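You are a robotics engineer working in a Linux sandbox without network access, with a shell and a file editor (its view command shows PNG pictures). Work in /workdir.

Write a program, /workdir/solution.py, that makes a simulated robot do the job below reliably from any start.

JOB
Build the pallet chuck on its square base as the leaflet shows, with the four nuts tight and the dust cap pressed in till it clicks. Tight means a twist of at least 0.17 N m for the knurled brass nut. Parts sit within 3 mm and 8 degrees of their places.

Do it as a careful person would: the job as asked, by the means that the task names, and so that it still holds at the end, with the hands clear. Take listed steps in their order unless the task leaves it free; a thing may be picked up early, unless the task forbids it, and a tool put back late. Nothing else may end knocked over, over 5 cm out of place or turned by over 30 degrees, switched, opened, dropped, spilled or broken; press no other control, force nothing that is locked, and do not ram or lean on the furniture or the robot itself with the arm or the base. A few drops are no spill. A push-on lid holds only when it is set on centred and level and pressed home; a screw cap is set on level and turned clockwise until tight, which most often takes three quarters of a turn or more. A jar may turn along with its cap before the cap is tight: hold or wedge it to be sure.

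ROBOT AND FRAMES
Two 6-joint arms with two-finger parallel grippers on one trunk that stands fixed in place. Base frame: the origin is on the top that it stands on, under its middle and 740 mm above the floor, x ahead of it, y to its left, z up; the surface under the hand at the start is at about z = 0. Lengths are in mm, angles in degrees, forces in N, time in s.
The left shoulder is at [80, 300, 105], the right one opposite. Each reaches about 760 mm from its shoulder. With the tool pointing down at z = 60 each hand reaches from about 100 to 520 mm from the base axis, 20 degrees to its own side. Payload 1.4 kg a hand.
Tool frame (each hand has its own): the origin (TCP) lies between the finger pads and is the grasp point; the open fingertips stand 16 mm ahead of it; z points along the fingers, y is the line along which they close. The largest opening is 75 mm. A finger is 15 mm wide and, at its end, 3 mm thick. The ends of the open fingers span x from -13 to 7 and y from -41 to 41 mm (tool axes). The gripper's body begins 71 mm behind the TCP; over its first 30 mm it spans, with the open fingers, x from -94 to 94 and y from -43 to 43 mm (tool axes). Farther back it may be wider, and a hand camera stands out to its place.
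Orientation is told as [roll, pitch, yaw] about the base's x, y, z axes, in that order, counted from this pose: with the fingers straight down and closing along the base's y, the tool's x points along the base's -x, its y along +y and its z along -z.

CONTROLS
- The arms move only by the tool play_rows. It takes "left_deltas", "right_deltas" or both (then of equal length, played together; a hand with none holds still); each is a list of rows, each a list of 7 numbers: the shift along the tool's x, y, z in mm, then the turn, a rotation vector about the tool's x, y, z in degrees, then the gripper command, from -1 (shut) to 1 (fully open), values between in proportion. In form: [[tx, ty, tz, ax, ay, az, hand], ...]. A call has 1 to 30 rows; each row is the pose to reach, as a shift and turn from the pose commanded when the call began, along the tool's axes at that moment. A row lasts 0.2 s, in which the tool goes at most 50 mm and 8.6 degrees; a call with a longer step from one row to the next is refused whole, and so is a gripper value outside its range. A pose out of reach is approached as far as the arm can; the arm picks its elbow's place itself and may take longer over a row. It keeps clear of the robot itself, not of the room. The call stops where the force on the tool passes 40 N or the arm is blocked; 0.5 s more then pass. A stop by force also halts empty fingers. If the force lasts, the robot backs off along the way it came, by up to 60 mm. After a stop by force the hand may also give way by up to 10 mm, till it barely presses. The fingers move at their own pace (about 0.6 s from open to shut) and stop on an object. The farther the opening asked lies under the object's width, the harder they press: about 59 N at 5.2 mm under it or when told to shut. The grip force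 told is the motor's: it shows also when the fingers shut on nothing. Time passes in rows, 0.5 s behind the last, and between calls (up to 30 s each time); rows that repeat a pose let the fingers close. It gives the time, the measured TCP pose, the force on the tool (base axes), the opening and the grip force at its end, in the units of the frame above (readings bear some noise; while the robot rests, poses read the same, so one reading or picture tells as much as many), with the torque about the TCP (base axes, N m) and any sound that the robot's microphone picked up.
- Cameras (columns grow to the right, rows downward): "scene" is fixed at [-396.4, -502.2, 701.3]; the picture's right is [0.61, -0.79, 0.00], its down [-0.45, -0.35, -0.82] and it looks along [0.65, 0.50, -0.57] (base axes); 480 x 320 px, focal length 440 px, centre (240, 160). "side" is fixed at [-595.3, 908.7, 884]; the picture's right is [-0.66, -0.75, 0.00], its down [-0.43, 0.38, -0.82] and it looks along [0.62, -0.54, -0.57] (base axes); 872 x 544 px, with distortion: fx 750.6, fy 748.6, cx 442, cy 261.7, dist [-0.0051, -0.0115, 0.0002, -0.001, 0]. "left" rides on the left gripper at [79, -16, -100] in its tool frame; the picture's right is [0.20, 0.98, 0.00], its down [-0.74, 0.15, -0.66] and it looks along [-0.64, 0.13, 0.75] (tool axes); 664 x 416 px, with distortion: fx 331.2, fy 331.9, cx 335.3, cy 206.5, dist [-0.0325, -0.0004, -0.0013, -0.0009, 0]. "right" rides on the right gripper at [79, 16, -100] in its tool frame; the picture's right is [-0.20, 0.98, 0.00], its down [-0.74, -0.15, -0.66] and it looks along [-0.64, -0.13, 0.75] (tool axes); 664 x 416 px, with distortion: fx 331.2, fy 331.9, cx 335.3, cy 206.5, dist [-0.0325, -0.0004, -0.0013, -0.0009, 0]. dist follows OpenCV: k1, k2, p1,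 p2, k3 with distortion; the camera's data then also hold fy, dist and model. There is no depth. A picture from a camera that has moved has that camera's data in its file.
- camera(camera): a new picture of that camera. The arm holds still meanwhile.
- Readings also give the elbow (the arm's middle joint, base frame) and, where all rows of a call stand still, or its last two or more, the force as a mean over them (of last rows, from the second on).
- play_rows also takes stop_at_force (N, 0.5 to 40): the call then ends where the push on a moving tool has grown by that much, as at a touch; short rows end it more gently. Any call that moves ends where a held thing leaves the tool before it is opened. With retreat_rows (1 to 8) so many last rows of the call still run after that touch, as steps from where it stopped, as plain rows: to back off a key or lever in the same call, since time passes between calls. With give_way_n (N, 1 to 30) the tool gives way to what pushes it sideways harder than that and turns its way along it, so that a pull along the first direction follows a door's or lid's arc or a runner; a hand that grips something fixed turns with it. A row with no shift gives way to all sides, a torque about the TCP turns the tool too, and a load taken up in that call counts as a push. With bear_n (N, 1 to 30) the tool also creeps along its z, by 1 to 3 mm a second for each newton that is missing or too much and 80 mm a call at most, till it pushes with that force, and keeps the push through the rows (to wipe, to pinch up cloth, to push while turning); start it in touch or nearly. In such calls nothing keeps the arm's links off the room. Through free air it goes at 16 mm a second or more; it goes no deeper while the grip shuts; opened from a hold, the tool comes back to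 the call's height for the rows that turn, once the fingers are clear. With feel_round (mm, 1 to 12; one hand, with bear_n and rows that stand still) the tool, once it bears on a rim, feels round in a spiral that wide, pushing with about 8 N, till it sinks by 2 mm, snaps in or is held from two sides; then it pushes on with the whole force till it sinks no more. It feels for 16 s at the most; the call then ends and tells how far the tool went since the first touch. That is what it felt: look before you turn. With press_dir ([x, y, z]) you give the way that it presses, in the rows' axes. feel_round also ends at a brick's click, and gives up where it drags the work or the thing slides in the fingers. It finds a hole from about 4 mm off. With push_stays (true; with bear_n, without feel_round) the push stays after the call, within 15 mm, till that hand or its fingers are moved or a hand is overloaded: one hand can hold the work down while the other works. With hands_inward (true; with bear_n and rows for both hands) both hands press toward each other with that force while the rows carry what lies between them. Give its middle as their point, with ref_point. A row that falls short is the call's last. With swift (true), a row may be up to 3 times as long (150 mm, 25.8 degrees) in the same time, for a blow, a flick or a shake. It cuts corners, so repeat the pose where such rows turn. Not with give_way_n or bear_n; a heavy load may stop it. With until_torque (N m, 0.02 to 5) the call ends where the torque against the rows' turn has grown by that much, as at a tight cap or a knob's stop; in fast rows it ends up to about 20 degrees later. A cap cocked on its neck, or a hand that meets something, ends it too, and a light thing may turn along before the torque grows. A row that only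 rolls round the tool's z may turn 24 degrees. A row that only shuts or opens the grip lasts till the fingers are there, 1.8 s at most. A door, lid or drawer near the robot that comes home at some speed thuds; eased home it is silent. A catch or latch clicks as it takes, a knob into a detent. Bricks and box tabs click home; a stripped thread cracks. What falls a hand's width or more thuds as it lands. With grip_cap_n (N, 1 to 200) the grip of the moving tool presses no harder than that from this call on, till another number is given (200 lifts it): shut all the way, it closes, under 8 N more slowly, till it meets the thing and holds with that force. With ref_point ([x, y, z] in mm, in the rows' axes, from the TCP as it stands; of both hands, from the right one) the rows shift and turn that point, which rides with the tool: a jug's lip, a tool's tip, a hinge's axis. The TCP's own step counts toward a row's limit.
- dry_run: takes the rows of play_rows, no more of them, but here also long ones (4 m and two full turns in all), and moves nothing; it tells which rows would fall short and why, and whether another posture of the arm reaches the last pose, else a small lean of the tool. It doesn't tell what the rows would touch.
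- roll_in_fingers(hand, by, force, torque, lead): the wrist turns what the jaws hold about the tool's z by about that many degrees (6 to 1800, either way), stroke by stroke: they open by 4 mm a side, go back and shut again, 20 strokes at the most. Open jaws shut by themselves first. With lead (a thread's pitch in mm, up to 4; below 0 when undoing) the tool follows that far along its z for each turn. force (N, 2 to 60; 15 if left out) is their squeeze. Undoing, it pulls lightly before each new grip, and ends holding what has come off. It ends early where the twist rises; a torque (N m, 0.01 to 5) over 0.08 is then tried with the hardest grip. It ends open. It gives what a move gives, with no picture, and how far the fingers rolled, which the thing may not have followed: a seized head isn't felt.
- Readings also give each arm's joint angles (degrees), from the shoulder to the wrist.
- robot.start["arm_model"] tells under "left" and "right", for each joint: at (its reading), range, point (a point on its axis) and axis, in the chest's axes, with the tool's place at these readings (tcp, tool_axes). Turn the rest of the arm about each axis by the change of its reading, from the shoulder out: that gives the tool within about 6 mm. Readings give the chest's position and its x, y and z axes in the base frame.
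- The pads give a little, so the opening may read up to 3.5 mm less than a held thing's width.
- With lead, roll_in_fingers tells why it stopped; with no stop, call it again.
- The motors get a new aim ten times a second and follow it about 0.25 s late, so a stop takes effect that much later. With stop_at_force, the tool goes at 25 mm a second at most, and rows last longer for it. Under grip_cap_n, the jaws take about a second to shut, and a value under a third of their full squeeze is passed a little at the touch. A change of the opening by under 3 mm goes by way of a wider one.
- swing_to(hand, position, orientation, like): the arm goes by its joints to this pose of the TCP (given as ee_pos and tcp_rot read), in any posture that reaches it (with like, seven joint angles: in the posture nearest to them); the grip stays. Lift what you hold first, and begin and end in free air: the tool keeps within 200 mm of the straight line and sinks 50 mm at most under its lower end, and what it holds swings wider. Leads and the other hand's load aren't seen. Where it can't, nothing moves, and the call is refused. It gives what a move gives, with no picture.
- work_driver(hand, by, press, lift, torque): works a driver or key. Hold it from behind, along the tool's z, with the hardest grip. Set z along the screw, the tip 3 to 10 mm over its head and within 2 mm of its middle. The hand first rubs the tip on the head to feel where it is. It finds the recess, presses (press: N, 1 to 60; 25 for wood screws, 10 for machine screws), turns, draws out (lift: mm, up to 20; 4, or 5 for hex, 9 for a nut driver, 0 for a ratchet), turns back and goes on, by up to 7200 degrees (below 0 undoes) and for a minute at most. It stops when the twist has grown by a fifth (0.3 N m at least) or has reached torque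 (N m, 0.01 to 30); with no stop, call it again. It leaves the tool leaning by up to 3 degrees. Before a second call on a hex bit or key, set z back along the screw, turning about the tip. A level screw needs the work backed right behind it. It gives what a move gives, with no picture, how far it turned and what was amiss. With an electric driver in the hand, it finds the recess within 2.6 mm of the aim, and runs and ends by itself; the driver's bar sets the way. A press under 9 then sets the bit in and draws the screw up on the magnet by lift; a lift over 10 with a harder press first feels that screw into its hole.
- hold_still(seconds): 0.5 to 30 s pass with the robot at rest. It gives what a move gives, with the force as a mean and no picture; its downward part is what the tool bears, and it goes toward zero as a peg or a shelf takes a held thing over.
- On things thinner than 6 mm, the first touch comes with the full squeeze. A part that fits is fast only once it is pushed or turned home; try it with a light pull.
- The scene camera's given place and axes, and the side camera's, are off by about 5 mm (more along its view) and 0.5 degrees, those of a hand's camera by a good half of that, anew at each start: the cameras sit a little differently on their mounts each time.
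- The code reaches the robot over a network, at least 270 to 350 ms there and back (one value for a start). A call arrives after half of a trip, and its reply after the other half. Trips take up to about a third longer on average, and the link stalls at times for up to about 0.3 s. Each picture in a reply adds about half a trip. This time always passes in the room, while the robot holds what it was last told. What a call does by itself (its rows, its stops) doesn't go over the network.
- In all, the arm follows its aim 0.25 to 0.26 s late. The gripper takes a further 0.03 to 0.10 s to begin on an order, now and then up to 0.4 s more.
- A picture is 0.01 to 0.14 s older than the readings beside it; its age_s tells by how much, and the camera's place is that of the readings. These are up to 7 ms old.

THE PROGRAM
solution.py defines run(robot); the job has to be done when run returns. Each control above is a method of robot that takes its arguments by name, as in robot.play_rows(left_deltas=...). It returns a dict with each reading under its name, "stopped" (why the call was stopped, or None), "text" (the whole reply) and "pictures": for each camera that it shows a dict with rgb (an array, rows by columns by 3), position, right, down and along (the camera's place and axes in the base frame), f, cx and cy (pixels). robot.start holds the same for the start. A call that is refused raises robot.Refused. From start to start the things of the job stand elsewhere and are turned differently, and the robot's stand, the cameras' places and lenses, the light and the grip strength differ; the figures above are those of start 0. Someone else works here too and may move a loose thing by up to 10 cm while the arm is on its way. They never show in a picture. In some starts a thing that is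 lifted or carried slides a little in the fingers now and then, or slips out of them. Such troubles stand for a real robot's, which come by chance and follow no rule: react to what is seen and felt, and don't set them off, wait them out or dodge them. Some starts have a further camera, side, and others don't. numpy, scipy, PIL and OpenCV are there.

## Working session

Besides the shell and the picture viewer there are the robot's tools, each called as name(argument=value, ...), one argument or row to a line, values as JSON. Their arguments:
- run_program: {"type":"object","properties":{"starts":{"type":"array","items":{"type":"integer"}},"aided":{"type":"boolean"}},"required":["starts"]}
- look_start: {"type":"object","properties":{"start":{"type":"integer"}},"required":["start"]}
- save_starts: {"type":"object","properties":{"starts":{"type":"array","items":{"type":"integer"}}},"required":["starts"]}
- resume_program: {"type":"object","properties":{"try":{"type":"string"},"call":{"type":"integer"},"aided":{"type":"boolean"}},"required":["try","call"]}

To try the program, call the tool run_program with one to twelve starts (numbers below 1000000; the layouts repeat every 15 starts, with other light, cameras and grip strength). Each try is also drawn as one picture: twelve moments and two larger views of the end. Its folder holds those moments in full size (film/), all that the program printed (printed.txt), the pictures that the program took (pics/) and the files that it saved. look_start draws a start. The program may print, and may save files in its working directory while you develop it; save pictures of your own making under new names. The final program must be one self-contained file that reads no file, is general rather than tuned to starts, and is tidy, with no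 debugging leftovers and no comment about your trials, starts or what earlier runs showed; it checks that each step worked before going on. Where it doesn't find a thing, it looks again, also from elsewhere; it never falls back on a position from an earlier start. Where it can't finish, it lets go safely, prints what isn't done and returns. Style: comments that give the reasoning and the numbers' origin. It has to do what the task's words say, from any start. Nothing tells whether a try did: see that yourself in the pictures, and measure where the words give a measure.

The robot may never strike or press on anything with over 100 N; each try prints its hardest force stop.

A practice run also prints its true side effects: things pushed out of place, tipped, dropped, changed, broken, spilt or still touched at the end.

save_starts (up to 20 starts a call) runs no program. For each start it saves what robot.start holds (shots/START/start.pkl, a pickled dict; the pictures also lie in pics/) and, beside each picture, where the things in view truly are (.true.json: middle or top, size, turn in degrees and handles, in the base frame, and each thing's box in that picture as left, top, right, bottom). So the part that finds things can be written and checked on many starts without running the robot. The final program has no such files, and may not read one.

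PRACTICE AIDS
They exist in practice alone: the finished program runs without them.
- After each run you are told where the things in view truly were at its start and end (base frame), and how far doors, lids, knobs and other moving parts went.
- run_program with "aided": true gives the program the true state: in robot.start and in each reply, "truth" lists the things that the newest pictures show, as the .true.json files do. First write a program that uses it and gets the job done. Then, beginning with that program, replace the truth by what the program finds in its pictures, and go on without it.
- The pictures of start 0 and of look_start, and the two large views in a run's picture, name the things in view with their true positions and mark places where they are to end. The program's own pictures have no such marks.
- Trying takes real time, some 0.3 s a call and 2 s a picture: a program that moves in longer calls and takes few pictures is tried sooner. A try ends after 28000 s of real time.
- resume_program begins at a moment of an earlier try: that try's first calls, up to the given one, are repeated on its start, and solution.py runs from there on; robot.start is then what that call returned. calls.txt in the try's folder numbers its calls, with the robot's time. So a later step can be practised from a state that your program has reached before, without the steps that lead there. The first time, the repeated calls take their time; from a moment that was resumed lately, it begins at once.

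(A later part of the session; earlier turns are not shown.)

```bash
cd /workdir && cat src/c_vision.py
```

```text
# -------------------------------------------------------------------------------- vision

# A finger's outline in the tool frame, with y counted from its pad.
FINGER = np.array([(-49.6, 1.4, -38), (-5.4, -.9, 13), (7.8, -.9, 13), (7.8, 1.9, 13),
                   (8.3, 6.4, -14.1), (8.6, 23.1, -55)])
FINGER_ROOT = np.array([(8.6, 25, -58), (8.6, 0, -58), (-20, 22, -71), (-20, 0, -71),
                        (-66, 0, -60)])
PALM = np.array([(x, y, z) for x in (-80, -18) for y in (-68, 68) for z in (-58, -85)])

# score: how well the model's edges run along the picture's, from -1 to 1. shown: the share
# of them that is in view. weight: the inverse covariance of the pose.
Fit = namedtuple('Fit', 'pose score shown weight')


def fingers(points, opening):
    return [(points + [0, opening / 2, 0]) * [1, side, 1] for side in (1, -1)]


class Hull:
    """A convex body that can hide edges."""

    def __init__(self, corners):
        self.faces = ConvexHull(corners).equations

    def hides(self, points, eye):
        lines = points[:, None] + unit(eye - points)[:, None] * Shape.MARCH[2:, None]
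        return ((lines @ self.faces[:, :3].T + self.faces[:, 3]).max(2) < .6).any(1)


def ramp(values, zero, one):
    return np.clip((values - zero) / (one - zero), 0, 1)


def sample(image, pixels, outside=0.):
    pixels = pixels.astype(np.float32)
    return cv2.remap(image, pixels[..., 0], pixels[..., 1], cv2.INTER_LINEAR,
                     borderValue=(outside,) * 3)


def square(half, spacing):
    """A level grid of points round the origin."""
    ticks = np.arange(-round(half / spacing), round(half / spacing) + 1) * spacing
    return np.stack(np.meshgrid(ticks, ticks, [0.], indexing='ij'), -1)[:, :, 0]


class View:
    """One picture of a hand camera. pose is the camera's, and may be corrected later."""

    def __init__(self, picture, pose, wood=None):
        self.pose, self.shot = pose, None
        self.focal = picture['f'], picture.get('fy', picture['f'])
        self.centre = picture['cx'] - .5, picture['cy'] - .5  # pixel middles are whole numbers
        self.distortion = [float(k) for k in picture.get('dist', np.zeros(5))]
        self.rgb = picture['rgb']
        rgb = self.rgb.astype(np.float32)
        self.open = np.zeros(rgb.shape[:2], np.float32)  # 1 where nothing is in the way
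        self.open[3:-3, 3:-3] = 1
        # Blur acts on the light itself, so only there does an edge stay in its place.
        self.light = cv2.GaussianBlur((rgb / 255) ** 2.2, (0, 0), .6)
        self.grain = self.directions(cv2.GaussianBlur(2 * np.sqrt(rgb), (0, 0), .6))
        red, green, blue = np.moveaxis(np.log(cv2.GaussianBlur(rgb, (0, 0), .8) + 8), 2, 0)
        tints = np.dstack([red - green, green - blue, green])
        self.wood = self.find_wood(tints, wood)
        self.colours = self.classify(*np.moveaxis(tints - self.wood, 2, 0))

    @staticmethod
    def directions(image):
        """Each pixel's edge direction as a doubled angle, of length 1 for any clear edge."""
        gx, gy = cv2.Sobel(image, -1, 1, 0), cv2.Sobel(image, -1, 0, 1)
        xx, yy, xy = (gx * gx).sum(2), (gy * gy).sum(2), (gx * gy).sum(2)
        return np.dstack([yy - xx, -2 * xy]) / (xx + yy + 40)[..., None]

    def tinted(self, kind):
        """The picture to fit a kind in. A spring's coils make false edges, so for springs
        it holds only what is yellower than the wood, with the gaps filled."""
        if kind is not SPRING:
            return self
        view = copy.copy(self)
        yellow = self.light[..., 1] - self.light[..., 2] * math.exp(2.2 * self.wood[1] + .15)
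        yellow = cv2.morphologyEx(np.maximum(yellow, .001), cv2.MORPH_CLOSE,
                                  cv2.getStructuringElement(cv2.MORPH_ELLIPSE, (9, 9)))
        view.light = np.dstack([yellow] * 3)
        view.grain = self.directions(cv2.GaussianBlur(25 * view.light ** .45, (0, 0), .6))
        return view

    @staticmethod
    def find_wood(tints, known):
        """The wooden top's tint: the commonest warm one. It tells the colour cast, which
        stays for a camera, and the exposure, which doesn't."""
        tints = tints[:300:5, ::5].reshape(-1, 3)  # the rows beyond look at the wall
        warmth = tints[:, 0] + tints[:, 1]
        wood = known.copy() if known is not None else np.median(
            tints[warmth >= .6 * np.percentile(warmth, 88)], 0)
        for _ in range(6):
            near = tints[norm(tints[:, :2] - wood[:2], axis=1) < .07]
            if len(near) > 50:
                free = slice(0 if known is None else 2, 3)
                wood[free] = np.median(near, 0)[free]
        return wood

    @staticmethod
    def classify(a, b, shade):
        """Soft colour masks from log(red / green), log(green / blue) and log(green),
        each counted from the wood's."""
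        grey = ramp(a + b, -.1, -.22) * ramp(a, -.45, -.33)
        return {'grey': grey, 'black': grey * ramp(shade, .1, -.6),
                'wood': ramp(abs(a + b - .03), .19, .13) * ramp(abs(a - b), .2, .12),
                'yellow': ramp(b - a, .08, .22) * ramp(b, .05, .2),
                'orange': ramp(a, .12, .25) * ramp(b, -.05, .1) * ramp(b - a, .45, .25),
                'red': ramp(a - b, .25, .45), 'teal': ramp(a, -.28, -.42)}

    def project(self, points):
        x, y, z = np.moveaxis(apply(inv(self.pose), points).astype(np.float32), -1, 0)
        x, y = x / np.maximum(z, .01), y / np.maximum(z, .01)
        k1, k2, p1, p2 = self.distortion[:4]
        r = x * x + y * y
        near = r < 3  # the lens's formula holds only about as far as the picture reaches
        gain = 1 + near * (k1 * r + k2 * r * r + 2 * (p1 * y + p2 * x))
        return np.stack([(x * gain + near * r * p2) * self.focal[0] + self.centre[0],
                         (y * gain + near * r * p1) * self.focal[1] + self.centre[1]], -1)

    def block_hand(self, opening):
        """Leaves out what the gripper covers; for a pose that is in the tool frame."""
        for body in (*fingers(np.vstack([FINGER, FINGER_ROOT]), opening), PALM):
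            hull = cv2.convexHull(self.project(body).round().astype(np.int32))
            cv2.fillConvexPoly(self.open, hull, 0)
            cv2.polylines(self.open, [hull], True, 0, 7)

    def unblocked(self):
        """The same picture with the fingers left in, for what lies between them."""
        view = copy.copy(self)
        view.open = np.pad(np.ones_like(self.open[3:-3, 3:-3]), 3)
        return view

    def edges(self, shape, pose, others=()):
        """The shape's edge rows that show in the picture, and their share of all.
        others are the (shape, pose) of what may hide them."""
        eye = self.pose[:3, 3]
        rows = shape.edges(apply(inv(pose), eye))
        points = apply(pose, rows[:, :3])
        shown = sample(self.open, self.project(points[None]))[0] > .9
        shown &= ~Stack(others).hides(points, eye)
        return rows[shown], np.average(shown, weights=rows[:, 6])

    def trace(self, rows, pose):
        """The pixels of edge rows and the edges' directions there."""
        pixels = self.project(apply(pose, rows[:, :3]))
        return pixels, unit(self.project(apply(pose, rows[:, :3] + .3 * rows[:, 3:6])) - pixels)

    def agreement(self, rows, pose, shifts, grain):
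        """The score of edge rows for each of some shifts of their pose."""
        u, v = self.trace(rows, pose)[1].T
        wanted = np.c_[u * u - v * v, 2 * u * v] * rows[:, 6:] / rows[:, 6].sum()
        found = sample(grain, self.project(apply(pose, rows[:, :3]) + shifts[:, None]))
        return np.tensordot(found, wanted)

    def snap(self, rows, pose, reach):
        """Looks across each edge, up to reach pixels, for the picture's own edge."""
        pixels, along = self.trace(rows, pose)
        across = along[:, ::-1] * [1, -1]
        ticks = np.arange(-reach - 1, reach + 1.1, .5)
        lines = pixels[:, None] + across[:, None] * ticks[:, None]
        light = sum(sample(self.light, lines + along[:, None] * k) for k in (-1, 0, 1)) / 3
        light /= (light.mean(1, keepdims=True) + .01) ** .75
        slope = norm(light[:, 2:] - light[:, :-2], axis=2)
        before, here, after = slope[:, :-2], slope[:, 1:-1], slope[:, 2:]
        peaks = (here > before) * (here >= after) * here
        best = np.argmax(peaks * np.exp(-.5 * (ticks[2:-2] / reach) ** 2), 1)
        before, here, after, peak = (values[np.arange(len(best)), best]
                                     for values in (before, here, after, peaks))
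        offset = ticks[best + 2] + .25 * (after - before) / np.maximum(
            2 * here - before - after, 1e-6) * (peak > 0)
        return pixels + across * offset[:, None], across, ramp(peak, .04, .12) * rows[:, 6]

    def align(self, rows, pose, prior, spread, reaches):
        """Moves a pose till its edge rows lie on the picture's; a robust Gauss-Newton fit.
        spread: the standard deviations of the pose about prior, in its own axes."""
        stiffness = np.diag(np.power(spread, -2.))
        for reach in reaches:
            found, across, trust = self.snap(rows, pose, reach)
            tried = np.array([apply(pose @ step(six), rows[:, :3]) for six in .05 * np.eye(7, 6)])
            *moved, miss = ((self.project(tried) - found) * across).sum(2)
            slopes = (moved - miss).T / .05
            away, change = between(prior, pose), np.zeros(6)
            for power in (1, 1, 2, 2, 2):
                share = trust / (1 + ((miss + slopes @ change) / (.4 + reach / 4)) ** 2) ** power
                weight = slopes.T * share @ slopes
                change = -np.linalg.solve(weight + stiffness,
                                          slopes.T @ (share * miss) + stiffness @ away)
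            pose = pose @ step(change)
        return pose, weight

    def fit(self, shape, prior, spread, others=(), start=None, reaches=(4, 3, 2, 2)):
        pose = prior if start is None else start
        rows, shown = self.edges(shape, pose, others)
        if len(rows) < 8:
            return Fit(pose, 0., 0., np.zeros((6, 6)))
        pose, weight = self.align(rows, pose, prior, spread, reaches)
        return Fit(pose, self.agreement(rows, pose, np.zeros((1, 3)), self.grain)[0],
                   shown, weight)

    def search(self, shape, poses, shifts, spread, others=(), tries=1, reaches=(3, 2, 2)):
        """Tries each pose at each shift, and fits the shape from the best few."""
        grain, starts = cv2.GaussianBlur(self.grain, (0, 0), 1.2), []
        shifts = shifts.reshape(-1, 3)
        for pose in poses:
            rows = self.edges(shape, pose, others)[0]
            if len(rows) >= 8:
                scores = self.agreement(rows, pose, shifts, grain)
                starts.append((scores.max(), shift(*shifts[scores.argmax()]) @ pose))
        starts.sort(key=lambda start: -start[0])
        return max((self.fit(shape, start, spread, others, reaches=reaches)
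                    for _, start in starts[:tries]), key=lambda fit: fit.score,
                   default=Fit(poses[0], 0., 0., np.zeros((6, 6))))

    def likeness(self, kind, points, spacing):
        """How well the colours suit a part at each point of a grid, from 0 to 1."""
        likeness = 1
        for z, inner, outer, colour in kind.bands:
            pixels = self.project(points + [0, 0, z])
            seen = sample(self.open, pixels)
            match = sample(self.colours[colour.lstrip('-')], pixels)
            radii = norm(square(outer, spacing), axis=2)
            band = np.float32((radii >= inner) & (radii <= outer))
            share, seen = (cv2.filter2D(image, -1, band / band.sum())
                           for image in (seen * abs(colour.startswith('-') - match), seen))
            likeness = likeness * share / np.maximum(seen, .5)
        return likeness

    def spots(self, kind, middle, half):
        """The places in a level square whose colours suit a part best."""
        spacing = 2 if kind.shape.radius < 25 else 3
        points = square(half + 1.5 * kind.shape.radius + 10, spacing) + middle
        likeness = self.likeness(kind, points, spacing)
        size = 1 + 2 * int(max(10, kind.shape.radius / 2) / spacing)
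        peaks = (likeness >= cv2.dilate(likeness, np.ones((size, size)))) & (likeness > .2)
        peaks &= abs(points - middle).max(2) <= half
        order = np.argsort(-likeness[peaks])[:kind.count + 3]
        return list(zip(points[peaks][order], likeness[peaks][order]))

    def locate(self, kind, spot, others=()):
        """The best fit of a part that stands near a spot, at any heading."""
        far = norm(spot - self.pose[:3, 3])
        headings = range(0, kind.period or 1, 15 if kind is KEY else 6)
        return self.search(kind.shape, [shift(*spot) @ turn(z=yaw) for yaw in headings],
                           square(5 + kind.shape.radius / 8, min(1.25, far / 250)),
                           (5, 5, .7 + far / 200, .4, .4, 8), others, tries=2)

    def detect(self, kind, others):
        """Every (merit, fit) of what looks like a part of this kind on the top."""
        found = []
        middle = np.r_[self.pose[:2, 3] + 170 * unit(self.pose[:2, 2]), kind.rests]
        for spot, likeness in self.spots(kind, middle, 350):
            if norm(spot - self.pose[:3, 3]) < 560:  # a spring is 7 pixels wide there
                fit = self.locate(kind, spot, others)
                if fit.score > .4 and fit.shown > .4:
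                    found.append((fit.score * min(1, likeness + .3), fit))
        return found
```

```bash
cd /workdir && cat src/d_arm.py
```

```text
# ---------------------------------------------------------------------------------- arms

class Linkage:
    """Closed-form kinematics of one arm, with the sizes from the robot's arm model.

    A posture q is (swing, shoulder, elbow, wrist pitch, wrist lean, roll). It is zero with
    the upper arm upright, the forearm ahead and the fingers down; the joints turn about
    z, y, y, y, x and z. Points in the arm's plane are complex: height + i * reach.
    """
    AXES = np.eye(3)[[2, 1, 1, 1, 0, 2]]
    ZERO = np.array([0., 0., 90., 90., 90., 0.])  # the joints' readings in that posture

    def __init__(self, model, chest):
        real = [i for i, axis in enumerate(model['axis']) if any(axis)]
        at, limits, points, axes = (np.array(model[key], float)[real]
                                    for key in ('at', 'range', 'point', 'axis'))
        moved, joints, signs = shift(*chest), [], []
        for point, axis, angle, own in zip(points, axes, self.ZERO - at, self.AXES):
            joints.append(apply(moved, point))
            signs.append(np.sign(moved[:3, :3] @ axis @ own))
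            moved = moved @ about(point, turn(*unit(axis) * angle))
        self.limits = np.sort((limits - self.ZERO[:, None]) * np.array(signs)[:, None]).T
        self.limits[0, 2] = -62  # the elbow is straight, and so of no use, at -76
        self.foot = joints[0] * [1, 1, 0]
        wrist = np.r_[joints[5][:2], joints[4][2]]  # where the last two axes cross
        self.hand = shift(*apply(moved, model['tcp']) - wrist) @ DOWN
        plane = [complex(p[2], p[0] - self.foot[0]) for p in (*joints[1:4], wrist)]
        self.links = np.diff(plane, prepend=0)

    def joints(self, q):
        """The shoulder, the elbow, the wrist's pitch joint and the wrist's centre."""
        plane = np.cumsum(self.links * np.exp(1j * np.radians(np.cumsum([0, *q[1:4]]))))
        swing = math.radians(q[0])
        return self.foot + np.array([plane.imag * math.cos(swing),
                                     plane.imag * math.sin(swing), plane.real]).T

    def forward(self, q):
        pose = turn(z=q[0]) @ turn(y=q[1] + q[2] + q[3]) @ turn(x=q[4]) @ turn(z=q[5])
        pose[:3, 3] = self.joints(q)[3]
        return pose @ self.hand

    def inverse(self, pose):
        """The elbow-up posture, whatever the joints' limits; None if it is too far."""
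        wrist = pose @ inv(self.hand)
        x, y, z = wrist[:3, 3] - self.foot
        swing = bearing((x, y))
        rest = turn(z=-swing) @ wrist
        pitch = math.atan2(rest[0, 2], rest[2, 2])
        mount, upper, fore, last = self.links
        span = complex(z, math.hypot(x, y)) - mount - last * cmath.exp(1j * pitch)
        cosine = (abs(span) ** 2 + abs(upper) ** 2 - abs(fore) ** 2) / (2 * abs(span * upper))
        if abs(cosine) >= 1:
            return None
        shoulder = cmath.phase(span / upper) - math.acos(cosine)
        forearm = cmath.phase((span - upper * cmath.exp(1j * shoulder)) / fore)
        return np.array([swing, *np.degrees([
            shoulder, forearm - shoulder, pitch - forearm,
            -math.asin(max(-1, min(1, rest[1, 2]))), math.atan2(rest[1, 0], rest[1, 1])])])

    def margin(self, q):
        """How far a posture is from the nearest joint limit."""
        return -90. if q is None else min((q - self.limits[0]).min(), (self.limits[1] - q).min())


class Flaws:
    """How an arm truly lies, given its motors' posture. Its numbers are fitted to pictures."""
    # Usual value and spread of: the six joints' zeros, the sag of the four joints that bear
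    # weight, the swing's backlash, the foot's shift and tilt, the fingertips' shift, and
    # the camera's turn about them.
    USUAL, SPREAD = np.array(
        [(0, .5), (0, .8), (0, 1), (0, 3), (0, 2), (0, 3), (.3, .3), (.25, .4), (.6, .5), (.75, .4),
         (.1, .05), (0, 1.5), (0, 1.5), (1, 1.5), (0, .25), (-.65, .35),
         (0, .6), (0, .6), (-.7, 1), (0, .3), (0, .3), (0, .3)]).T

    def __init__(self, linkage, home, numbers):
        self.linkage, self.home, self.numbers = linkage, home, numbers
        self.zeros, self.sags, self.backlash, foot, tilt, tips, camera = np.split(
            numbers, [6, 10, 11, 14, 16, 19])
        self.foot, self.tips, self.camera = turn(*tilt), shift(*tips), turn(*camera)
        # The reading of the TCP's place is right in the home posture.
        off = linkage.forward(home) - self.tool(home)
        self.foot = shift(*off[:3, 3] + foot) @ self.foot

    def changed(self, change):
        return Flaws(self.linkage, self.home, self.numbers + change)

    def bends(self, q):
        """By how much each joint is off: sag goes with the level lever of what it bears."""
        upper, fore, hand, lean, roll = np.radians([*np.cumsum(q[1:4]), *q[4:]])
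        wrist = -math.sin(hand) - .1 * math.cos(roll)
        elbow = math.cos(fore - .24) + .3 * wrist
        levers = (.9 * math.sin(upper) + .55 * elbow, elbow, wrist,
                  .2 * math.sin(roll) - math.sin(lean))
        return self.zeros + [0, *self.sags * levers, 0]

    def tool(self, q, slack=0.):
        """slack, from -1 to 1, is where the swing's motor stands in its backlash."""
        q = q + self.bends(q)
        q[:1] -= slack * self.backlash
        return self.foot @ self.linkage.forward(q) @ self.tips

    def posture(self, tool):
        """The motors' posture for a true pose of the tool, or None if it is out of reach."""
        true = self.linkage.inverse(inv(self.foot) @ tool @ inv(self.tips))
        if true is None:
            return None
        q = true - self.bends(true - self.bends(true))
        return q if self.linkage.margin(q) > 1 else None


class Arm:
    """One arm with its camera. Callers deal in true poses of the tool, or in postures."""

    def __init__(self, robot, name):
        self.robot, self.name, self.reply = robot, name, robot.start
        self.side = 1 if name == 'left' else -1
        self.linkage = Linkage(robot.start['arm_model'][name], robot.start['chest position'])
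        self.q = self.aim = self.linkage.inverse(self.read())  # as read, and as commanded
        self.flaws = Flaws(self.linkage, self.q, Flaws.USUAL)
        self.slack, self.hang = 0., np.zeros(6)
        self.in_step = True  # whether aim is just what the robot holds as its command
        self.asked, self.force = 75., 200  # the opening and the squeeze that the fingers are told
        self.held = None  # the Thing in the fingers, with its pose in the tool frame
        self.clicked = False  # whether a click was heard during its moves
        self.find_camera(robot.start['pictures'][name])

    def read(self):
        pose = shift(*self.reply[self.name + '_ee_pos'])
        pose[:3, :3] = Rotation.from_euler('xyz', self.reply[self.name + '_tcp_rot'],
                                           degrees=True).as_matrix()
        return pose @ DOWN

    @property
    def tool(self):
        return self.flaws.tool(self.q, self.slack)

    @property
    def opening(self):
        return self.reply[self.name + '_gripper_width']

    @property
    def push(self):
        return self.reply[self.name + '_wrist_force'][2]

    @property
    def twist(self):
        """The torque against a clockwise turn, in N m."""
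        return self.reply[self.name + '_moment'][2]

    def find_camera(self, picture):
        """The camera sits up to 7 mm off its given place; the open fingers show where."""
        given = shift(*picture['position'])
        given[:3, :3] = Rotation.from_matrix(
            np.transpose([picture[axis] for axis in ('right', 'down', 'along')])).as_matrix()
        view = View(picture, inv(self.read()) @ given)
        rows = np.array([(*a + (b - a) * t, *unit(b - a), 1)
                         for line in fingers(FINGER, self.opening) for a, b in zip(line, line[1:])
                         for t in np.linspace(0, 1, int(3 + norm(b - a) / 3.5))[1:-1]])
        shifts = np.vstack([square(10, .75).reshape(-1, 3) + z * UP for z in range(-14, 15, 2)])
        shifts = shifts @ view.pose[:3, :3].T
        scores = view.agreement(rows, np.eye(4), shifts, cv2.GaussianBlur(view.grain, (0, 0), 1.5))
        seen, _ = view.align(rows, shift(*shifts[scores.argmax()]), np.eye(4),
                             (8, 8, 8, .5, .5, .5), (6, 4, 3, 2, 2))
        self.mount = view.pose = shift(*-seen[:3, 3]) @ view.pose
        view.block_hand(0)
        self.window = view  # in the tool frame: what shows past the shut fingers

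    def camera(self, q, slack, flaws):
        return flaws.tool(q, slack) @ flaws.camera @ self.mount

    def look(self):
        picture = self.robot.camera(camera=self.name)['pictures'][self.name]
        view = View(picture, self.mount, self.window.wood)
        view.block_hand(self.opening)
        view.shot = Shot(self, self.q, self.slack)
        view.pose = view.shot.pose()
        return view

    def note(self, reply):
        """Takes in the readings of a reply."""
        self.reply, before = reply, self.q
        self.clicked |= 'click' in reply['text']
        q = self.linkage.inverse(self.read())
        self.q = self.aim if q is None else q
        self.slack = np.clip(self.slack + (self.q[0] - before[0]) / .1, -1, 1)

    def steps(self, postures, pace=45, sweep=8):
        """Postures from the first to the last, near enough to each other to be rows."""
        steps = []
        for a, b in zip(postures, postures[1:]):
            poses = [self.linkage.forward(q) for q in np.linspace(a, b, 6)]
            sixes = 5 * np.array([between(*pair) for pair in zip(poses, poses[1:])])
            count = max(norm(sixes[:, :3], axis=1).max() / pace,
                        norm(sixes[:, 3:], axis=1).max() / sweep)
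            steps += list(np.linspace(a, b, 2 + int(count))[1:])
        return steps

    def play(self, postures, pace=45, swift=False):
        """Goes through postures; pace is the way per row."""
        steps = self.steps([self.aim, *postures], pace, 25 if swift else 8)
        for begin in range(0, len(steps), 30):
            start, some = self.linkage.forward(self.aim), steps[begin:begin + 30]
            rows = [[*map(float, between(start, self.linkage.forward(q))),
                     float(self.asked / 37.5 - 1)] for q in some]
            try:
                reply = self.robot.play_rows(**{self.name + '_deltas': rows},
                                             grip_cap_n=self.force, swift=swift)
            except self.robot.Refused as refusal:
                raise Trouble(f'a move was refused: {refusal}') from None
            self.aim = some[-1]
            self.note(reply)
            if reply['stopped'] or 'out of reach' in reply['text']:
                self.aim, self.in_step = self.q, False
                raise Trouble(f'the {self.name} arm stopped: {reply["stopped"] or "out of reach"}')

    def fall_in_step(self):
        """Rows count from the last command, which a stop changes; swing_to sets it anew."""
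        pose = self.linkage.forward(self.aim)
        angles = Rotation.from_matrix((pose @ DOWN)[:3, :3]).as_euler('xyz', degrees=True)
        try:
            self.note(self.robot.swing_to(
                hand=self.name, position=pose[:3, 3].tolist(), orientation=angles.tolist(),
                like=list(self.reply[self.name + '_joint angles'])))
            self.in_step = True
        except self.robot.Refused:
            pass  # the command is only a little off, and the next journey tries again

    def reach(self, tool):
        q = self.flaws.posture(tool)
        if q is None:
            raise Trouble(f'{tool[:3, 3].round()} is out of the {self.name} arm\'s reach')
        return q

    def elbow_room(self, q):
        """How much nearer the gripper's body and its camera can come to the upper arm. The
        robot refuses to bring their middles within about 140 and 73 mm of it."""
        shoulder, elbow = self.linkage.joints(q)[:2]
        points = apply(self.linkage.forward(q), [(-44, 0, -90), self.mount[:3, 3]]) - shoulder
        along = unit(elbow - shoulder)
        return min(norm(points - np.outer(np.maximum(points @ along, 0), along), axis=1)
                   - [140, 73])

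    def eased(self, tool):
        """The posture for a pose, with the fingers tilted outward if it takes that."""
        axis = np.cross(unit((tool[:3, 3] - self.linkage.foot) * [1, 1, 0]), UP)
        for tilt in range(0, 50, 3):
            q = self.flaws.posture(about(tool[:3, 3], turn(*axis * tilt)) @ tool)
            if q is not None:
                return q
        return None

    def perch(self, swing, radius, roll, z=170):
        """The posture with the fingers down at a place given from the arm's own foot."""
        return self.eased(shift(*self.linkage.foot) @ turn(z=swing) @ shift(radius, 0, z)
                          @ turn(z=roll) @ DOWN)

    def hang_free(self):
        """Notes by how much the arm, with its load, hangs off its command in free air."""
        self.hang = self.aim - self.q

    def line(self, tool, pace=20):
        """Goes straight to a pose. What the arm now lies off its command is made up for, but
        only 4 mm more than in free air: more is no friction but a touch, and would press."""
        start = self.tool
        six = between(start, tool)
        lag = self.linkage.forward(self.aim) - self.linkage.forward(self.q + self.hang)
        trim = self.hang + (self.aim - self.q - self.hang) * 4 / max(4, norm(lag[:3, 3]))
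        trim[:1] += self.slack * self.flaws.backlash
        shares = np.linspace(0, 1, 2 + int(max(norm(six[:3]) / 12, norm(six[3:]) / 7)))[1:-1]
        way = [self.flaws.posture(start @ step(six * share)) for share in shares]
        self.play([q + trim for q in way + [self.reach(tool)] * 2 if q is not None], pace)

    def settle(self, tool, tolerance):
        """The joints stick and slip by a millimetre, so corrects till the readings agree."""
        for tries in range(7):
            if norm((tool - self.tool)[:3, 3] * [1, 1, .4]) < tolerance * (1 + tries / 8):
                break
            self.line(tool)

    def rub(self, tool, radius):
        """Circles round a pose in a widening spiral. Sideways the arm is as soft as
        0.2 N/mm, so a part that finds its hole meanwhile stays in it."""
        way = [self.flaws.posture(shift(*apply(turn(z=45 * i), (radius * min(1, .3 + i / 18), 0, 0)))
                                  @ tool) for i in range(20)] + [self.reach(tool)] * 2
        self.play([q + self.hang for q in way if q is not None])

    def grip(self, opening, force=200):
        self.asked, self.force = min(opening, 75.), force
        self.play([self.aim])

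    def lift(self, rise):
        """Slowly straight up, as far of the way as is in reach."""
        for share in (1, .7, .4):
            tool = shift(z=rise * share) @ self.tool
            if self.flaws.posture(tool) is not None:
                return self.line(tool, 9)

    def let_go(self):
        """Takes the strain off first, or the arm would spring aside as the fingers open."""
        self.hang = np.zeros(6)
        if self.asked == 0:
            self.play([self.q], 8)
            self.held = None
            self.grip(self.opening + 5)
        self.lift(25)


class Shot:
    """Where an arm stood for a picture."""

    def __init__(self, arm, q, slack):
        self.arm, self.q, self.slack = arm, q, slack
        back = inv(self.pose())
        # How the camera moves, in its own frame, with a hundredth of each of the flaws.
        self.nudges = np.array([back @ arm.camera(q, slack, arm.flaws.changed(change))
                                for change in .01 * np.eye(len(Flaws.USUAL))])

    def pose(self):
        return self.arm.camera(self.q, self.slack, self.arm.flaws)
```

```bash
cd /workdir && cat src/e_bench.py
```

```text
# --------------------------------------------------------------------------------- bench

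# Swing, radius and roll of the left arm's views; with the right arm's mirrored ones they
# cover all that the arms can reach.
SURVEY = [(40, 150, 0), (40, 250, 60), (20, 350, 60), (20, 350, 0), (0, 350, 100),
          (-20, 350, 100), (-70, 300, 0), (-20, 300, -100), (-10, 350, -100)]
PARKED = 55, 210, 0
# The robot's own fixed parts: the camera pole with its foot, and the arms' feet.
FIXTURES = Shape(Prism(1, 0, 75, 48), Prism(1, 0, 600, 30), Prism(1, 120, 600, 60, 0, -45, -45),
                 *(Prism(1, 0, 140, 42, 0, 60, y) for y in (300, -300)))


class Thing:
    """A part at one place, with the fits that saw it there."""

    def __init__(self, kind, pose):
        self.kind, self.pose, self.sightings = kind, pose, []
        self.rests = pose[2, 3]  # its true height; the pose takes on the cameras' errors

    @property
    def solid(self):
        return self.kind.shape, self.pose

    def gap(self, pose):
        return norm(self.pose[:2, 3] - pose[:2, 3])

    def note(self, view, fit):
        self.sightings.append((view.shot, inv(view.pose) @ fit.pose, fit.weight))


def hand_points(arm, opening):
    """Points on the gripper's surface, its camera and its wrist, in the tool frame."""
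    outline = np.array([(8.6, 23, -55), (8.3, 6.4, -14), (7.5, 3, 16), (7.5, 0, 16), (-5.4, 0, 16),
                        (-49.6, 1.4, -38), (-49.6, 14, -38), (-5.4, 3, 16)])
    finger = np.vstack([np.linspace(a, b, 2 + int(norm(b - a) / 5))
                        for a, b in zip(outline, outline[1:])])
    palm = [(x, y, z) for x in range(-94, 7, 25) for y in range(-50, 51, 25) for z in (-66, -105)]
    camera = [arm.mount[:3, 3] + (x, y, z) for x, z in ((-15, -5), (12, 14), (32, -8))
              for y in (-22, 0, 22)]
    wrist = [(x, y, z) for x in (-80, -8) for y in (-36, 36) for z in (-170, -250)]
    return np.vstack([*fingers(finger, opening), palm, camera, wrist])


class Bench:
    """The two arms and what they know of the things on the top."""
    CELL, CORNER = 6, np.array([-150, -840, 0])  # of the grid that holds the clutter

    def __init__(self, robot):
        self.arms = Arm(robot, 'left'), Arm(robot, 'right')
        self.active, self.goal = self.arms[0], self.arms[0].q  # the arm at work, and where
        self.base = None
        self.last_seen = None  # where a part got out of sight
        self.loose = []  # parts that stand on the top
        self.fitted = []  # parts on the base, with their poses in its frame
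        self.landmarks = []  # all things as they once stood, for the arms' calibration
        self.clutter = None  # each grid cell's distance from things that are not parts
        self.bare = None  # where the bare top was seen

    def built(self, without=None):
        return Stack([(BASE.shape, np.eye(4))]
                     + [thing.solid for thing in self.fitted if thing is not without])

    def solids(self, without=None):
        solids = [thing.solid for thing in self.loose if thing is not without]
        return solids + ([(self.built(without), self.base.pose)] if self.base else [])

    def clearance(self, points, without=None):
        """How far each point is from all that stands on the top."""
        gaps = Stack([(FIXTURES, np.eye(4)), *self.solids(without)]).distance(points)
        if self.clutter is not None:
            cells = np.moveaxis(points - self.CORNER, -1, 0) / self.CELL
            gaps = np.minimum(gaps, map_coordinates(self.clutter, cells, order=1, mode='nearest'))
        return gaps

    def travel(self, arm, goal):
        """Up, across and down to a posture, no higher than it takes to pass over all."""
        if goal is None:
            raise Trouble(f'the {arm.name} arm does not reach that far')
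        if arm is not self.active:
            self.park(self.active)
        self.active, self.goal = arm, goal
        self.cross(arm, goal)

    def park(self, arm):
        self.cross(arm, arm.perch(PARKED[0] * arm.side, *PARKED[1:]))

    def cross(self, arm, goal):
        body = hand_points(arm, max(arm.opening, arm.asked))
        if arm.held:
            body = np.vstack([body, apply(arm.held.pose, arm.held.kind.shape.rims[::2, :3])])
        ends, ways = (arm.flaws.tool(arm.aim), arm.flaws.tool(goal)), []
        for z in range(int(min(end[2, 3] for end in ends)), 230, 12):
            up, down = ([arm.eased(shift(z=rise) @ end) for rise in
                         np.arange(z - end[2, 3], 1, -35)[::-1]] for end in ends)
            up, down = ([end] + [q for q in leg if q is not None
                                 and arm.elbow_room(q) > min(15, arm.elbow_room(end) - 2)]
                        for end, leg in ((arm.aim, up), (goal, down)))
            points = np.array([apply(arm.flaws.tool(q), body) for q in
                               [up[-1], *arm.steps([up[-1], down[-1]], 15)]])
            # Loose parts are up to 34 high, and may have been moved unseen.
            gap = min(self.clearance(points).min(), points[..., 2].min() - 24, 16)
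            ways.append((gap - z / 100, gap, up, down))
            if gap == 16:
                break
        _, gap, up, down = max(ways, key=lambda way: way[0])
        if gap < 0:
            raise Trouble(f'the {arm.name} arm has no clear way')
        if not arm.in_step:
            arm.play(up)
            arm.fall_in_step()
            up = up[-1:]
        # The arm follows a row late, so corners and the end are held for one.
        arm.play(up[1:] + up[1:][-1:] + down[-1:] + down[::-1] + [goal])
        arm.hang_free()

    # ---- finding things

    def calibrate(self, rounds=1, doubt=1.):
        """Fits the arms' flaws and the landmarks' places to all sightings at once."""
        size = len(Flaws.USUAL)
        for _ in range(rounds):
            normal = np.diag(np.tile(Flaws.SPREAD, 2) ** -2)
            slope = normal @ np.concatenate([a.flaws.numbers - Flaws.USUAL for a in self.arms])
            system, moves = np.c_[normal, slope], []
            for thing in self.landmarks:
                own = sum(self.equations(thing, *seen, doubt) for seen in thing.sightings)
                move = np.linalg.solve(own[:3, :3] + 1e-6 * np.eye(3), own[:3, 3:])
                system += own[3:, 3:] - own[3:, :3] @ move  # with the thing's place eliminated
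                moves.append(move)
            change = -np.linalg.solve(system[:, :-1], system[:, -1])
            for arm, own in zip(self.arms, (change[:size], change[size:])):
                arm.flaws = arm.flaws.changed(own)
            for thing, move in zip(self.landmarks, moves):
                x, y, yaw = -move @ np.r_[change, 1]
                thing.pose = thing.pose @ shift(x, y) @ turn(z=yaw)

    def equations(self, thing, shot, seen, weight, doubt):
        """A sighting's normal equations in the thing's x, y and yaw and both arms' flaws."""
        size, pose = len(Flaws.USUAL), shot.pose() @ seen
        yaw = yaw_of(pose) - yaw_of(thing.pose)
        same = turn(z=yaw - (wrap(yaw, thing.kind.period) if thing.kind.period else 0))
        nudges = inv(seen) @ shot.nudges @ seen / .01
        table = np.zeros((6, 2 * size + 4))
        table[:2, :2], table[5, 2] = -same[:2, :2].T, -1
        column = 3 + size * self.arms.index(shot.arm)
        table[:, column:column + size] = np.c_[
            nudges[:, :3, 3], np.degrees(nudges[:, [2, 0, 1], [1, 2, 0]])].T
        table[:, -1] = miss = between(thing.pose @ same, pose)
        # Shiny, rounded edges are found less exactly than the base's and the cover's.
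        doubt *= 1 if thing.kind in (BASE, COVER) else 2.5
        noise = doubt * np.array([.45, .45, .45, .12, .12, .12 if thing.kind.period else 99])
        weight = np.linalg.inv(np.linalg.inv(weight + 1e-4 * np.eye(6)) + np.diag(noise ** 2))
        return table[:, :-1].T @ weight @ table / (1 + miss @ weight @ miss / 9)

    def viewpoint(self, arm, target, roll):
        """The nearest clear posture with this roll that has the target's surroundings in view."""
        probes = square(60, 30).reshape(-1, 3) + target
        way, options = target - arm.linkage.foot, []
        for radius in range(160, 401 if self.clutter is None else 501, 40):
            for swing in bearing(way) + np.arange(-36, 37, 9):
                q = arm.perch(swing, radius, roll, 160)
                if q is not None and abs(swing) < 95:
                    points = apply(inv(arm.flaws.tool(q)), probes)
                    shown = sample(arm.window.open, arm.window.project(points[None])).mean()
                    options.append((shown - norm(points[12] - arm.mount[:3, 3]) / 600, q))
        body = hand_points(arm, 0)
        for _, q in sorted(options, key=lambda option: -option[0]):
            if self.clearance(apply(arm.flaws.tool(q), body)).min() > 30:
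                return q
        return None

    def tour(self, arm, postures):
        """A picture from each of the postures that the arm can get to."""
        for q in postures:
            arm.asked = 0 if arm.held else 2  # shut fingers hide the least
            try:
                self.travel(arm, q)
            except Trouble as trouble:
                if arm.held:
                    raise
                print(f'Leaving out a view: {trouble}.')
                say('SKIP', trouble, q)  # dev
            else:
                yield arm.look()

    def circle(self, arm, target, rolls):
        return self.tour(arm, (self.viewpoint(arm, target, roll * arm.side) for roll in rolls))

    def sweep(self, aside=0):
        """Pictures of the whole top; aside shifts all views, to see it from elsewhere."""
        return [view for arm in self.arms for view in self.tour(arm, [
            arm.perch((swing + aside) * arm.side, radius, roll * arm.side)
            for swing, radius, roll in SURVEY])]

    def spot_base(self, view):
        """Looks for the base with a camera that may be off by 30 mm and 7 degrees."""
        eye = view.pose[:3, 3]
        where = (self.base.pose[:3, 3], 90) if self.base else (eye * [1, 1, 0], 450)
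        for spot, _ in view.spots(BASE, *where)[:3]:
            ray = spot + 32 * UP - eye
            poses = [shift(*spot + ray * z / ray[2]) @ turn(z=yaw)
                     for z in (-30, -15, 0, 15, 30) for yaw in range(0, 180, 15)]
            fit = view.search(BASE.shape, poses, square(9, 1.5), (20, 20, 20, 5, 5, 8),
                              tries=4, reaches=(8, 8, 6, 4, 3, 2))
            fit = max((view.fit(BASE.shape, fit.pose @ turn(z=yaw), (20, 20, 20, 5, 5, 8),
                                reaches=(6, 4, 3, 2, 2)) for yaw in (0, 90)),
                      key=lambda fit: fit.score)  # only the pockets tell these two apart
            if fit.score > .6 and fit.shown > .45:
                if not self.base:
                    self.base = Thing(BASE, upright(fit.pose, 0))
                    self.landmarks.append(self.base)
                self.base.note(view, fit)
                self.calibrate(2, doubt=20)
                self.calibrate(2)
                return

    def survey(self):
        """Finds the base, calibrates the arms on it, and then maps all else."""
        views = []
        for aside in (0, 15, -12):
            for view in self.sweep(aside):
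                view.pose = view.shot.pose()
                self.spot_base(view)
                views.append(view)
            if self.base:
                break
        else:
            raise Hopeless('the base is nowhere to be seen')
        for arm in self.arms[::-1]:
            for view in self.circle(arm, self.base.pose[:3, 3] + 30 * UP, (-90, -30, 30, 90)):
                self.spot_base(view)
                views.append(view)
        for _ in range(2):  # the parts found first sharpen the calibration for the second go
            self.loose, self.landmarks = [], [self.base]
            self.gather(views, KINDS[1:])
            self.calibrate(3)
        self.chart(views)
        say('SURVEY', [sum(s[0].arm is a for s in self.base.sightings) for a in self.arms], 'missing', [(k.name, self.missing(k)) for k in KINDS[1:] if self.missing(k)], [(t.kind.name[:3], *t.pose[:2, 3].round().astype(int), len(t.sightings)) for t in [self.base] + self.loose])  # dev

    def missing(self, kind):
        return kind.count - sum(thing.kind is kind for thing in self.loose + self.fitted)

    def forget(self, thing):
        self.loose.remove(thing)
        self.last_seen = thing.pose[:3, 3]

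    def find(self, kind):
        """The loose parts of a kind. If none is known, looks all over, each time from elsewhere."""
        for aside in (None, 8, -8, 20):
            if aside:
                self.gather(self.sweep(aside), [kind], self.solids())
            things = [thing for thing in self.loose if thing.kind is kind]
            if things:
                return things
        raise Hopeless(f'a {kind.name} is nowhere to be seen')

    def gather(self, views, kinds, others=()):
        """Adds the parts of these kinds that are missing and show best in the views."""
        candidates = []
        for view in views:
            view.pose = view.shot.pose()
        for kind in kinds:
            found = [(merit, fit, view) for view in views
                     for merit, fit in view.detect(kind, others)]
            found.sort(key=lambda entry: -entry[0])
            while found:
                thing, best = Thing(kind, upright(found[0][1].pose, kind.rests)), {}
                for merit, fit, view in found:
                    if thing.gap(fit.pose) < 9 and view not in best:
                        best[view] = merit
                        thing.note(view, fit)
                found = [entry for entry in found if thing.gap(entry[1].pose) >= 9]
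                # What only looks like a part seldom does so at one place in several views.
                candidates.append((sum(merit ** 2 for merit in list(best.values())[:3]), thing))
        for merit, thing in sorted(candidates, key=lambda candidate: -candidate[0]):
            if self.missing(thing.kind) and merit > .3 and not any(
                    self.overlap(thing, other) for other in [self.base] + self.loose):
                if others: say('FOUND', thing.kind.name, merit, thing.pose[:2, 3])  # dev
                self.loose.append(thing)
                self.landmarks.append(thing)

    @staticmethod
    def overlap(one, other):
        small, large = sorted((one, other), key=lambda thing: thing.kind.shape.radius)
        middle = apply(inv(large.pose), small.pose[:3, 3]) * [1, 1, 0] + 4 * UP
        # The base's brass air fittings stand out by 13 mm and look like nuts.
        return large.kind.shape.distance(middle) < .6 * small.kind.shape.radius + (
            8 if large.kind is BASE else 2)

    def chart(self, views):
        """Maps the clutter (trays, leaflets, the neighbour's things): all the space that no
        view saw through to the wood."""
        cells = self.CORNER + self.CELL * np.moveaxis(np.indices((170, 280, 1))[..., 0], 0, -1)
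        heights = self.CELL * np.arange(50)
        taken = np.ones((*cells.shape[:2], len(heights)), bool)
        seen = np.zeros(cells.shape[:2], bool)
        for view in views:
            view.pose = view.shot.pose()
            # The opening drops the small brown spots in the leaflet's drawings.
            wood = cv2.morphologyEx(cv2.medianBlur(view.colours['wood'], 5), cv2.MORPH_OPEN,
                                    np.ones((9, 9))) * view.open
            seen |= sample(view.open, view.project(cells)) > .9
            for level, z in enumerate(heights[:16]):
                taken[..., level] &= sample(wood, view.project(cells + (z + 2) * UP)) < .6
        self.bare = ~taken[..., 0]
        ground = taken[..., 0] & seen
        for arm in self.arms:  # their feet stand on plates as thin as card
            ground &= (abs(cells - arm.linkage.foot)[..., :2] > [48, 112]).any(2)
        for thing in [self.base] + self.loose:
            near = thing.kind.shape.distance(apply(inv(thing.pose), cells) * [1, 1, 0] + 4 * UP)
            ground &= near > 14
            self.bare |= (near < 8) & (thing.kind is not SEAL)  # the seal's stand stays
        ground = cv2.morphologyEx(np.uint8(ground), cv2.MORPH_OPEN, np.ones((3, 3)))
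        tops = self.CELL * np.logical_and.accumulate(taken, 2).sum(2) * ground
        tops = cv2.morphologyEx(np.float32(tops), cv2.MORPH_CLOSE, np.ones((5, 5)))
        # Nothing here is as high at its edge as farther in; the leaflet leans back by 28.
        tops = np.minimum(tops, 25 + 1.9 * self.CELL * distance_transform_edt(tops))
        self.clutter = np.float32(self.CELL * distance_transform_edt(heights >= tops[..., None]))
```

```bash
cd /workdir && cat src/f_job.py
```

```text
# -------------------------------------------------------------------------------- planning

TIP = shift(7, 0, 16.5)  # the fingertips' corner on the camera's side, in the tool frame

# A step of the leaflet. seats: the parts' poses on the base. entry: the height at which a
# part first meets what guides it. The fingers close on `width`, `rim` beside the part's axis
# and with their tips `low` above its underside, and they squeeze with `force`.
Step = namedtuple('Step', 'kind seats entry width rim low force')
NUTS = Step(NUT, [shift(*xy, 76) for xy in STUDS], 81, 22, 0, 2, 30)
CAPPING = Step(CAP, [shift(z=77)], 85, 22, 0, 11, 40)
STEPS = (
    Step(SEAL, [shift(z=22)], 32, 14.3, 41.7, 0, 30),
    Step(SPRING, [shift(*xy, 21.7) for xy in POCKETS], 32, 12, 0, 13, 30),
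    Step(BARREL, [shift(z=26)], 32, 15, 41, 21, 200),
    Step(PISTON, [shift(z=47.3)], 60, 28, 0, 11, 200),
    Step(CAGE, [shift(z=57)], 72, 40, 0, 4, 40),
    Step(COVER, [shift(z=60.2)], 81, 58, 0, 11, 200),
    NUTS,
    Step(KEY, [turn(z=90 * i) @ shift(45, 0, 64.3) for i in range(4)], 70.3, 12, 0, 11, 40),
    CAPPING)

# take: the tool's pose in the thing's frame. seat: where that frame is to go, on the base.
Plan = namedtuple('Plan', 'cost arm thing take width seat')


class Planner(Bench):
    """Chooses the arm, the hold and the way."""

    def __init__(self, robot):
        super().__init__(robot)
        self.shunned = []  # (arm, posture) in which the present part has given trouble

    @staticmethod
    def holds(step):
        """The ways to hold a part: (tool's pose in the part's frame, width, cost). Far
        places take fingers that are tilted outward, and those at an arm's foot inward."""
        for tilt in (0, 8, 16, 24, 32, 38, -12, -24, -33):
            low = step.low + 12.4 * math.sin(math.radians(max(0, -tilt)))  # the tip's width
            for yaw, rim in product((0, 90) if step.kind is KEY else [0], {step.rim, -step.rim}):
                yield (turn(z=yaw) @ shift(tilt / 12 - 7.5, rim, low) @ turn(y=-tilt) @ DOWN
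                       @ inv(TIP), 20 if yaw else step.width, (tilt / 12) ** 2 + 2 * (tilt < 0))

    def strain(self, arm, tool, rise, body, without):
        """What speaks against a pose of the tool that is come to from `rise` above."""
        low = arm.flaws.posture(tool)
        high = None if low is None else arm.flaws.posture(shift(z=rise) @ tool)
        if high is None:
            return math.inf
        margin = min(arm.linkage.margin(low), arm.linkage.margin(high))
        links = np.linspace(*arm.linkage.joints(low)[[0, 3], :2], 20)  # as seen from above
        points = apply(tool, body)
        gaps = self.clearance(points, without)
        far = body[:, 2] < -15  # away from the fingertips, the top itself is in the way too
        gaps[far] = np.minimum(gaps, points[:, 2])[far] - 5
        return (max(0, 8 - margin) ** 2 / 4 + max(0, 4 - gaps.min()) ** 2 / 2
                + (max(0, 20 - min(arm.elbow_room(low), arm.elbow_room(high))) / 8) ** 2
                + (max(0, 105 - norm(links, axis=1).min()) / 8) ** 2  # the camera pole
                + (low[5] / 90) ** 2
                + (norm(tool[:2, 3] - arm.linkage.foot[:2]) / 450) ** 2
                + sum(8 * math.exp(-(norm(low - q) / 25) ** 2)
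                      for other, q in self.shunned if other is arm))

    def plan(self, step, things, seats, rise):
        """The easiest way for one arm to bring one of the things to one of the seats."""
        period = step.kind.period or 15
        turns = [turn(z=yaw) for yaw in range(0, 360, period)]
        # The cover is square, but its ring may be gripped at any heading.
        headings = [turn(z=yaw) for yaw in range(0, 1 if step.kind is KEY else period, 15)]
        plans = []
        for arm, heading, (hold, width, cost) in product(self.arms, headings, self.holds(step)):
            hold = heading @ hold
            wide, narrow = (hand_points(arm, width + spare) for spare in (14, 3))
            take, thing, same = min(
                ((self.strain(arm, thing.pose @ same @ hold, 30, wide, thing), thing, same)
                 for thing in things for same in turns), key=first)
            if take < math.inf:
                put, seat = min(
                    ((self.strain(arm, self.base.pose @ seat @ alike @ hold, rise, narrow, thing),
                      seat @ alike) for seat in seats for alike in turns), key=first)
                plans.append(Plan(cost + take + put, arm, thing, same @ hold, width,
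                                  seat @ inv(same)))
        return min(plans, key=first, default=Plan(math.inf, *[None] * 5))

    def free_spots(self, kind, ideal, without=None):
        """A few bare places near a point that have room for a part, as poses on the base."""
        points = square(240, 12).reshape(-1, 3) + ideal * [1, 1, 0]
        cells = (points - self.CORNER).T[:2] / self.CELL
        room = np.minimum(self.clearance(points + 5 * UP, without), self.CELL * map_coordinates(
            distance_transform_edt(self.bare), cells, order=1)) - kind.shape.radius
        costs = norm((points - ideal)[:, :2], axis=1) - 6 * np.minimum(room, 30)
        costs[room < 5], spots = math.inf, []
        while len(spots) < 6 and costs.min() < math.inf:
            spots.append(points[costs.argmin()])
            costs[norm(points - spots[-1], axis=1) < 60] = math.inf
        return [inv(self.base.pose) @ shift(*spot) for spot in spots]

    def route(self, step, things, seats, detour):
        """The plan for the next carry, and whether it ends on the base. A part that no one
        hold brings there with ease is first set down between the arms."""
        # The finger inside the seal meets the boss, so the seal is let go from there.
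        seats = [upright(seat, step.entry) if step.kind is SEAL else seat for seat in seats]
        rise = self.passing(step) - seats[0][2, 3]
        direct = self.plan(step, things, seats, rise)
        routes = [(direct.cost, direct, True)]
        if direct.cost > 16 and detour:
            for spot in self.free_spots(step.kind, np.array([240, 0, 0])):
                there = self.plan(step, things, [spot], 30)
                onward = self.plan(step, [Thing(step.kind, self.base.pose @ spot)], seats, rise)
                routes.append((there.cost + onward.cost + 8, there, False))
        cost, plan, final = min(routes, key=first)
        if cost > 150:
            raise Trouble(f'no arm can get at the {step.kind.name}')
        say('PLAN', step.kind.name, cost, direct.cost, final, plan.arm.name, plan.thing.pose[:2, 3], 180 - tilt_of(plan.take), plan.width)  # dev
        return plan, final

    @staticmethod
    def passing(step):
        """The height at which a part arrives over its seat; rings stay above the studs."""
        return 91 if step.rim else step.entry + 12

    def stroke(self, nut):
        """The longest clockwise stroke round a nut: the arm, and its tool's poses on the nut."""
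        strokes = []
        for arm, (hold, _, cost) in product(self.arms, self.holds(NUTS)):
            body, pose = hand_points(arm, 36), self.base.pose @ upright(nut.pose, 70)
            ahead, takes = bearing(pose[:3, 3] - arm.linkage.foot) - yaw_of(pose), []
            for yaw in range(120, -121, -12):
                take = turn(z=ahead + yaw) @ hold
                takes = takes + [take] if self.strain(arm, pose @ take, 26, body, nut) < 8 else []
                strokes.append((cost - len(takes), arm, takes))
        _, arm, takes = min(strokes, key=first)
        if len(takes) < 3:
            raise Trouble('no arm has room to turn the nut')
        return arm, takes
```

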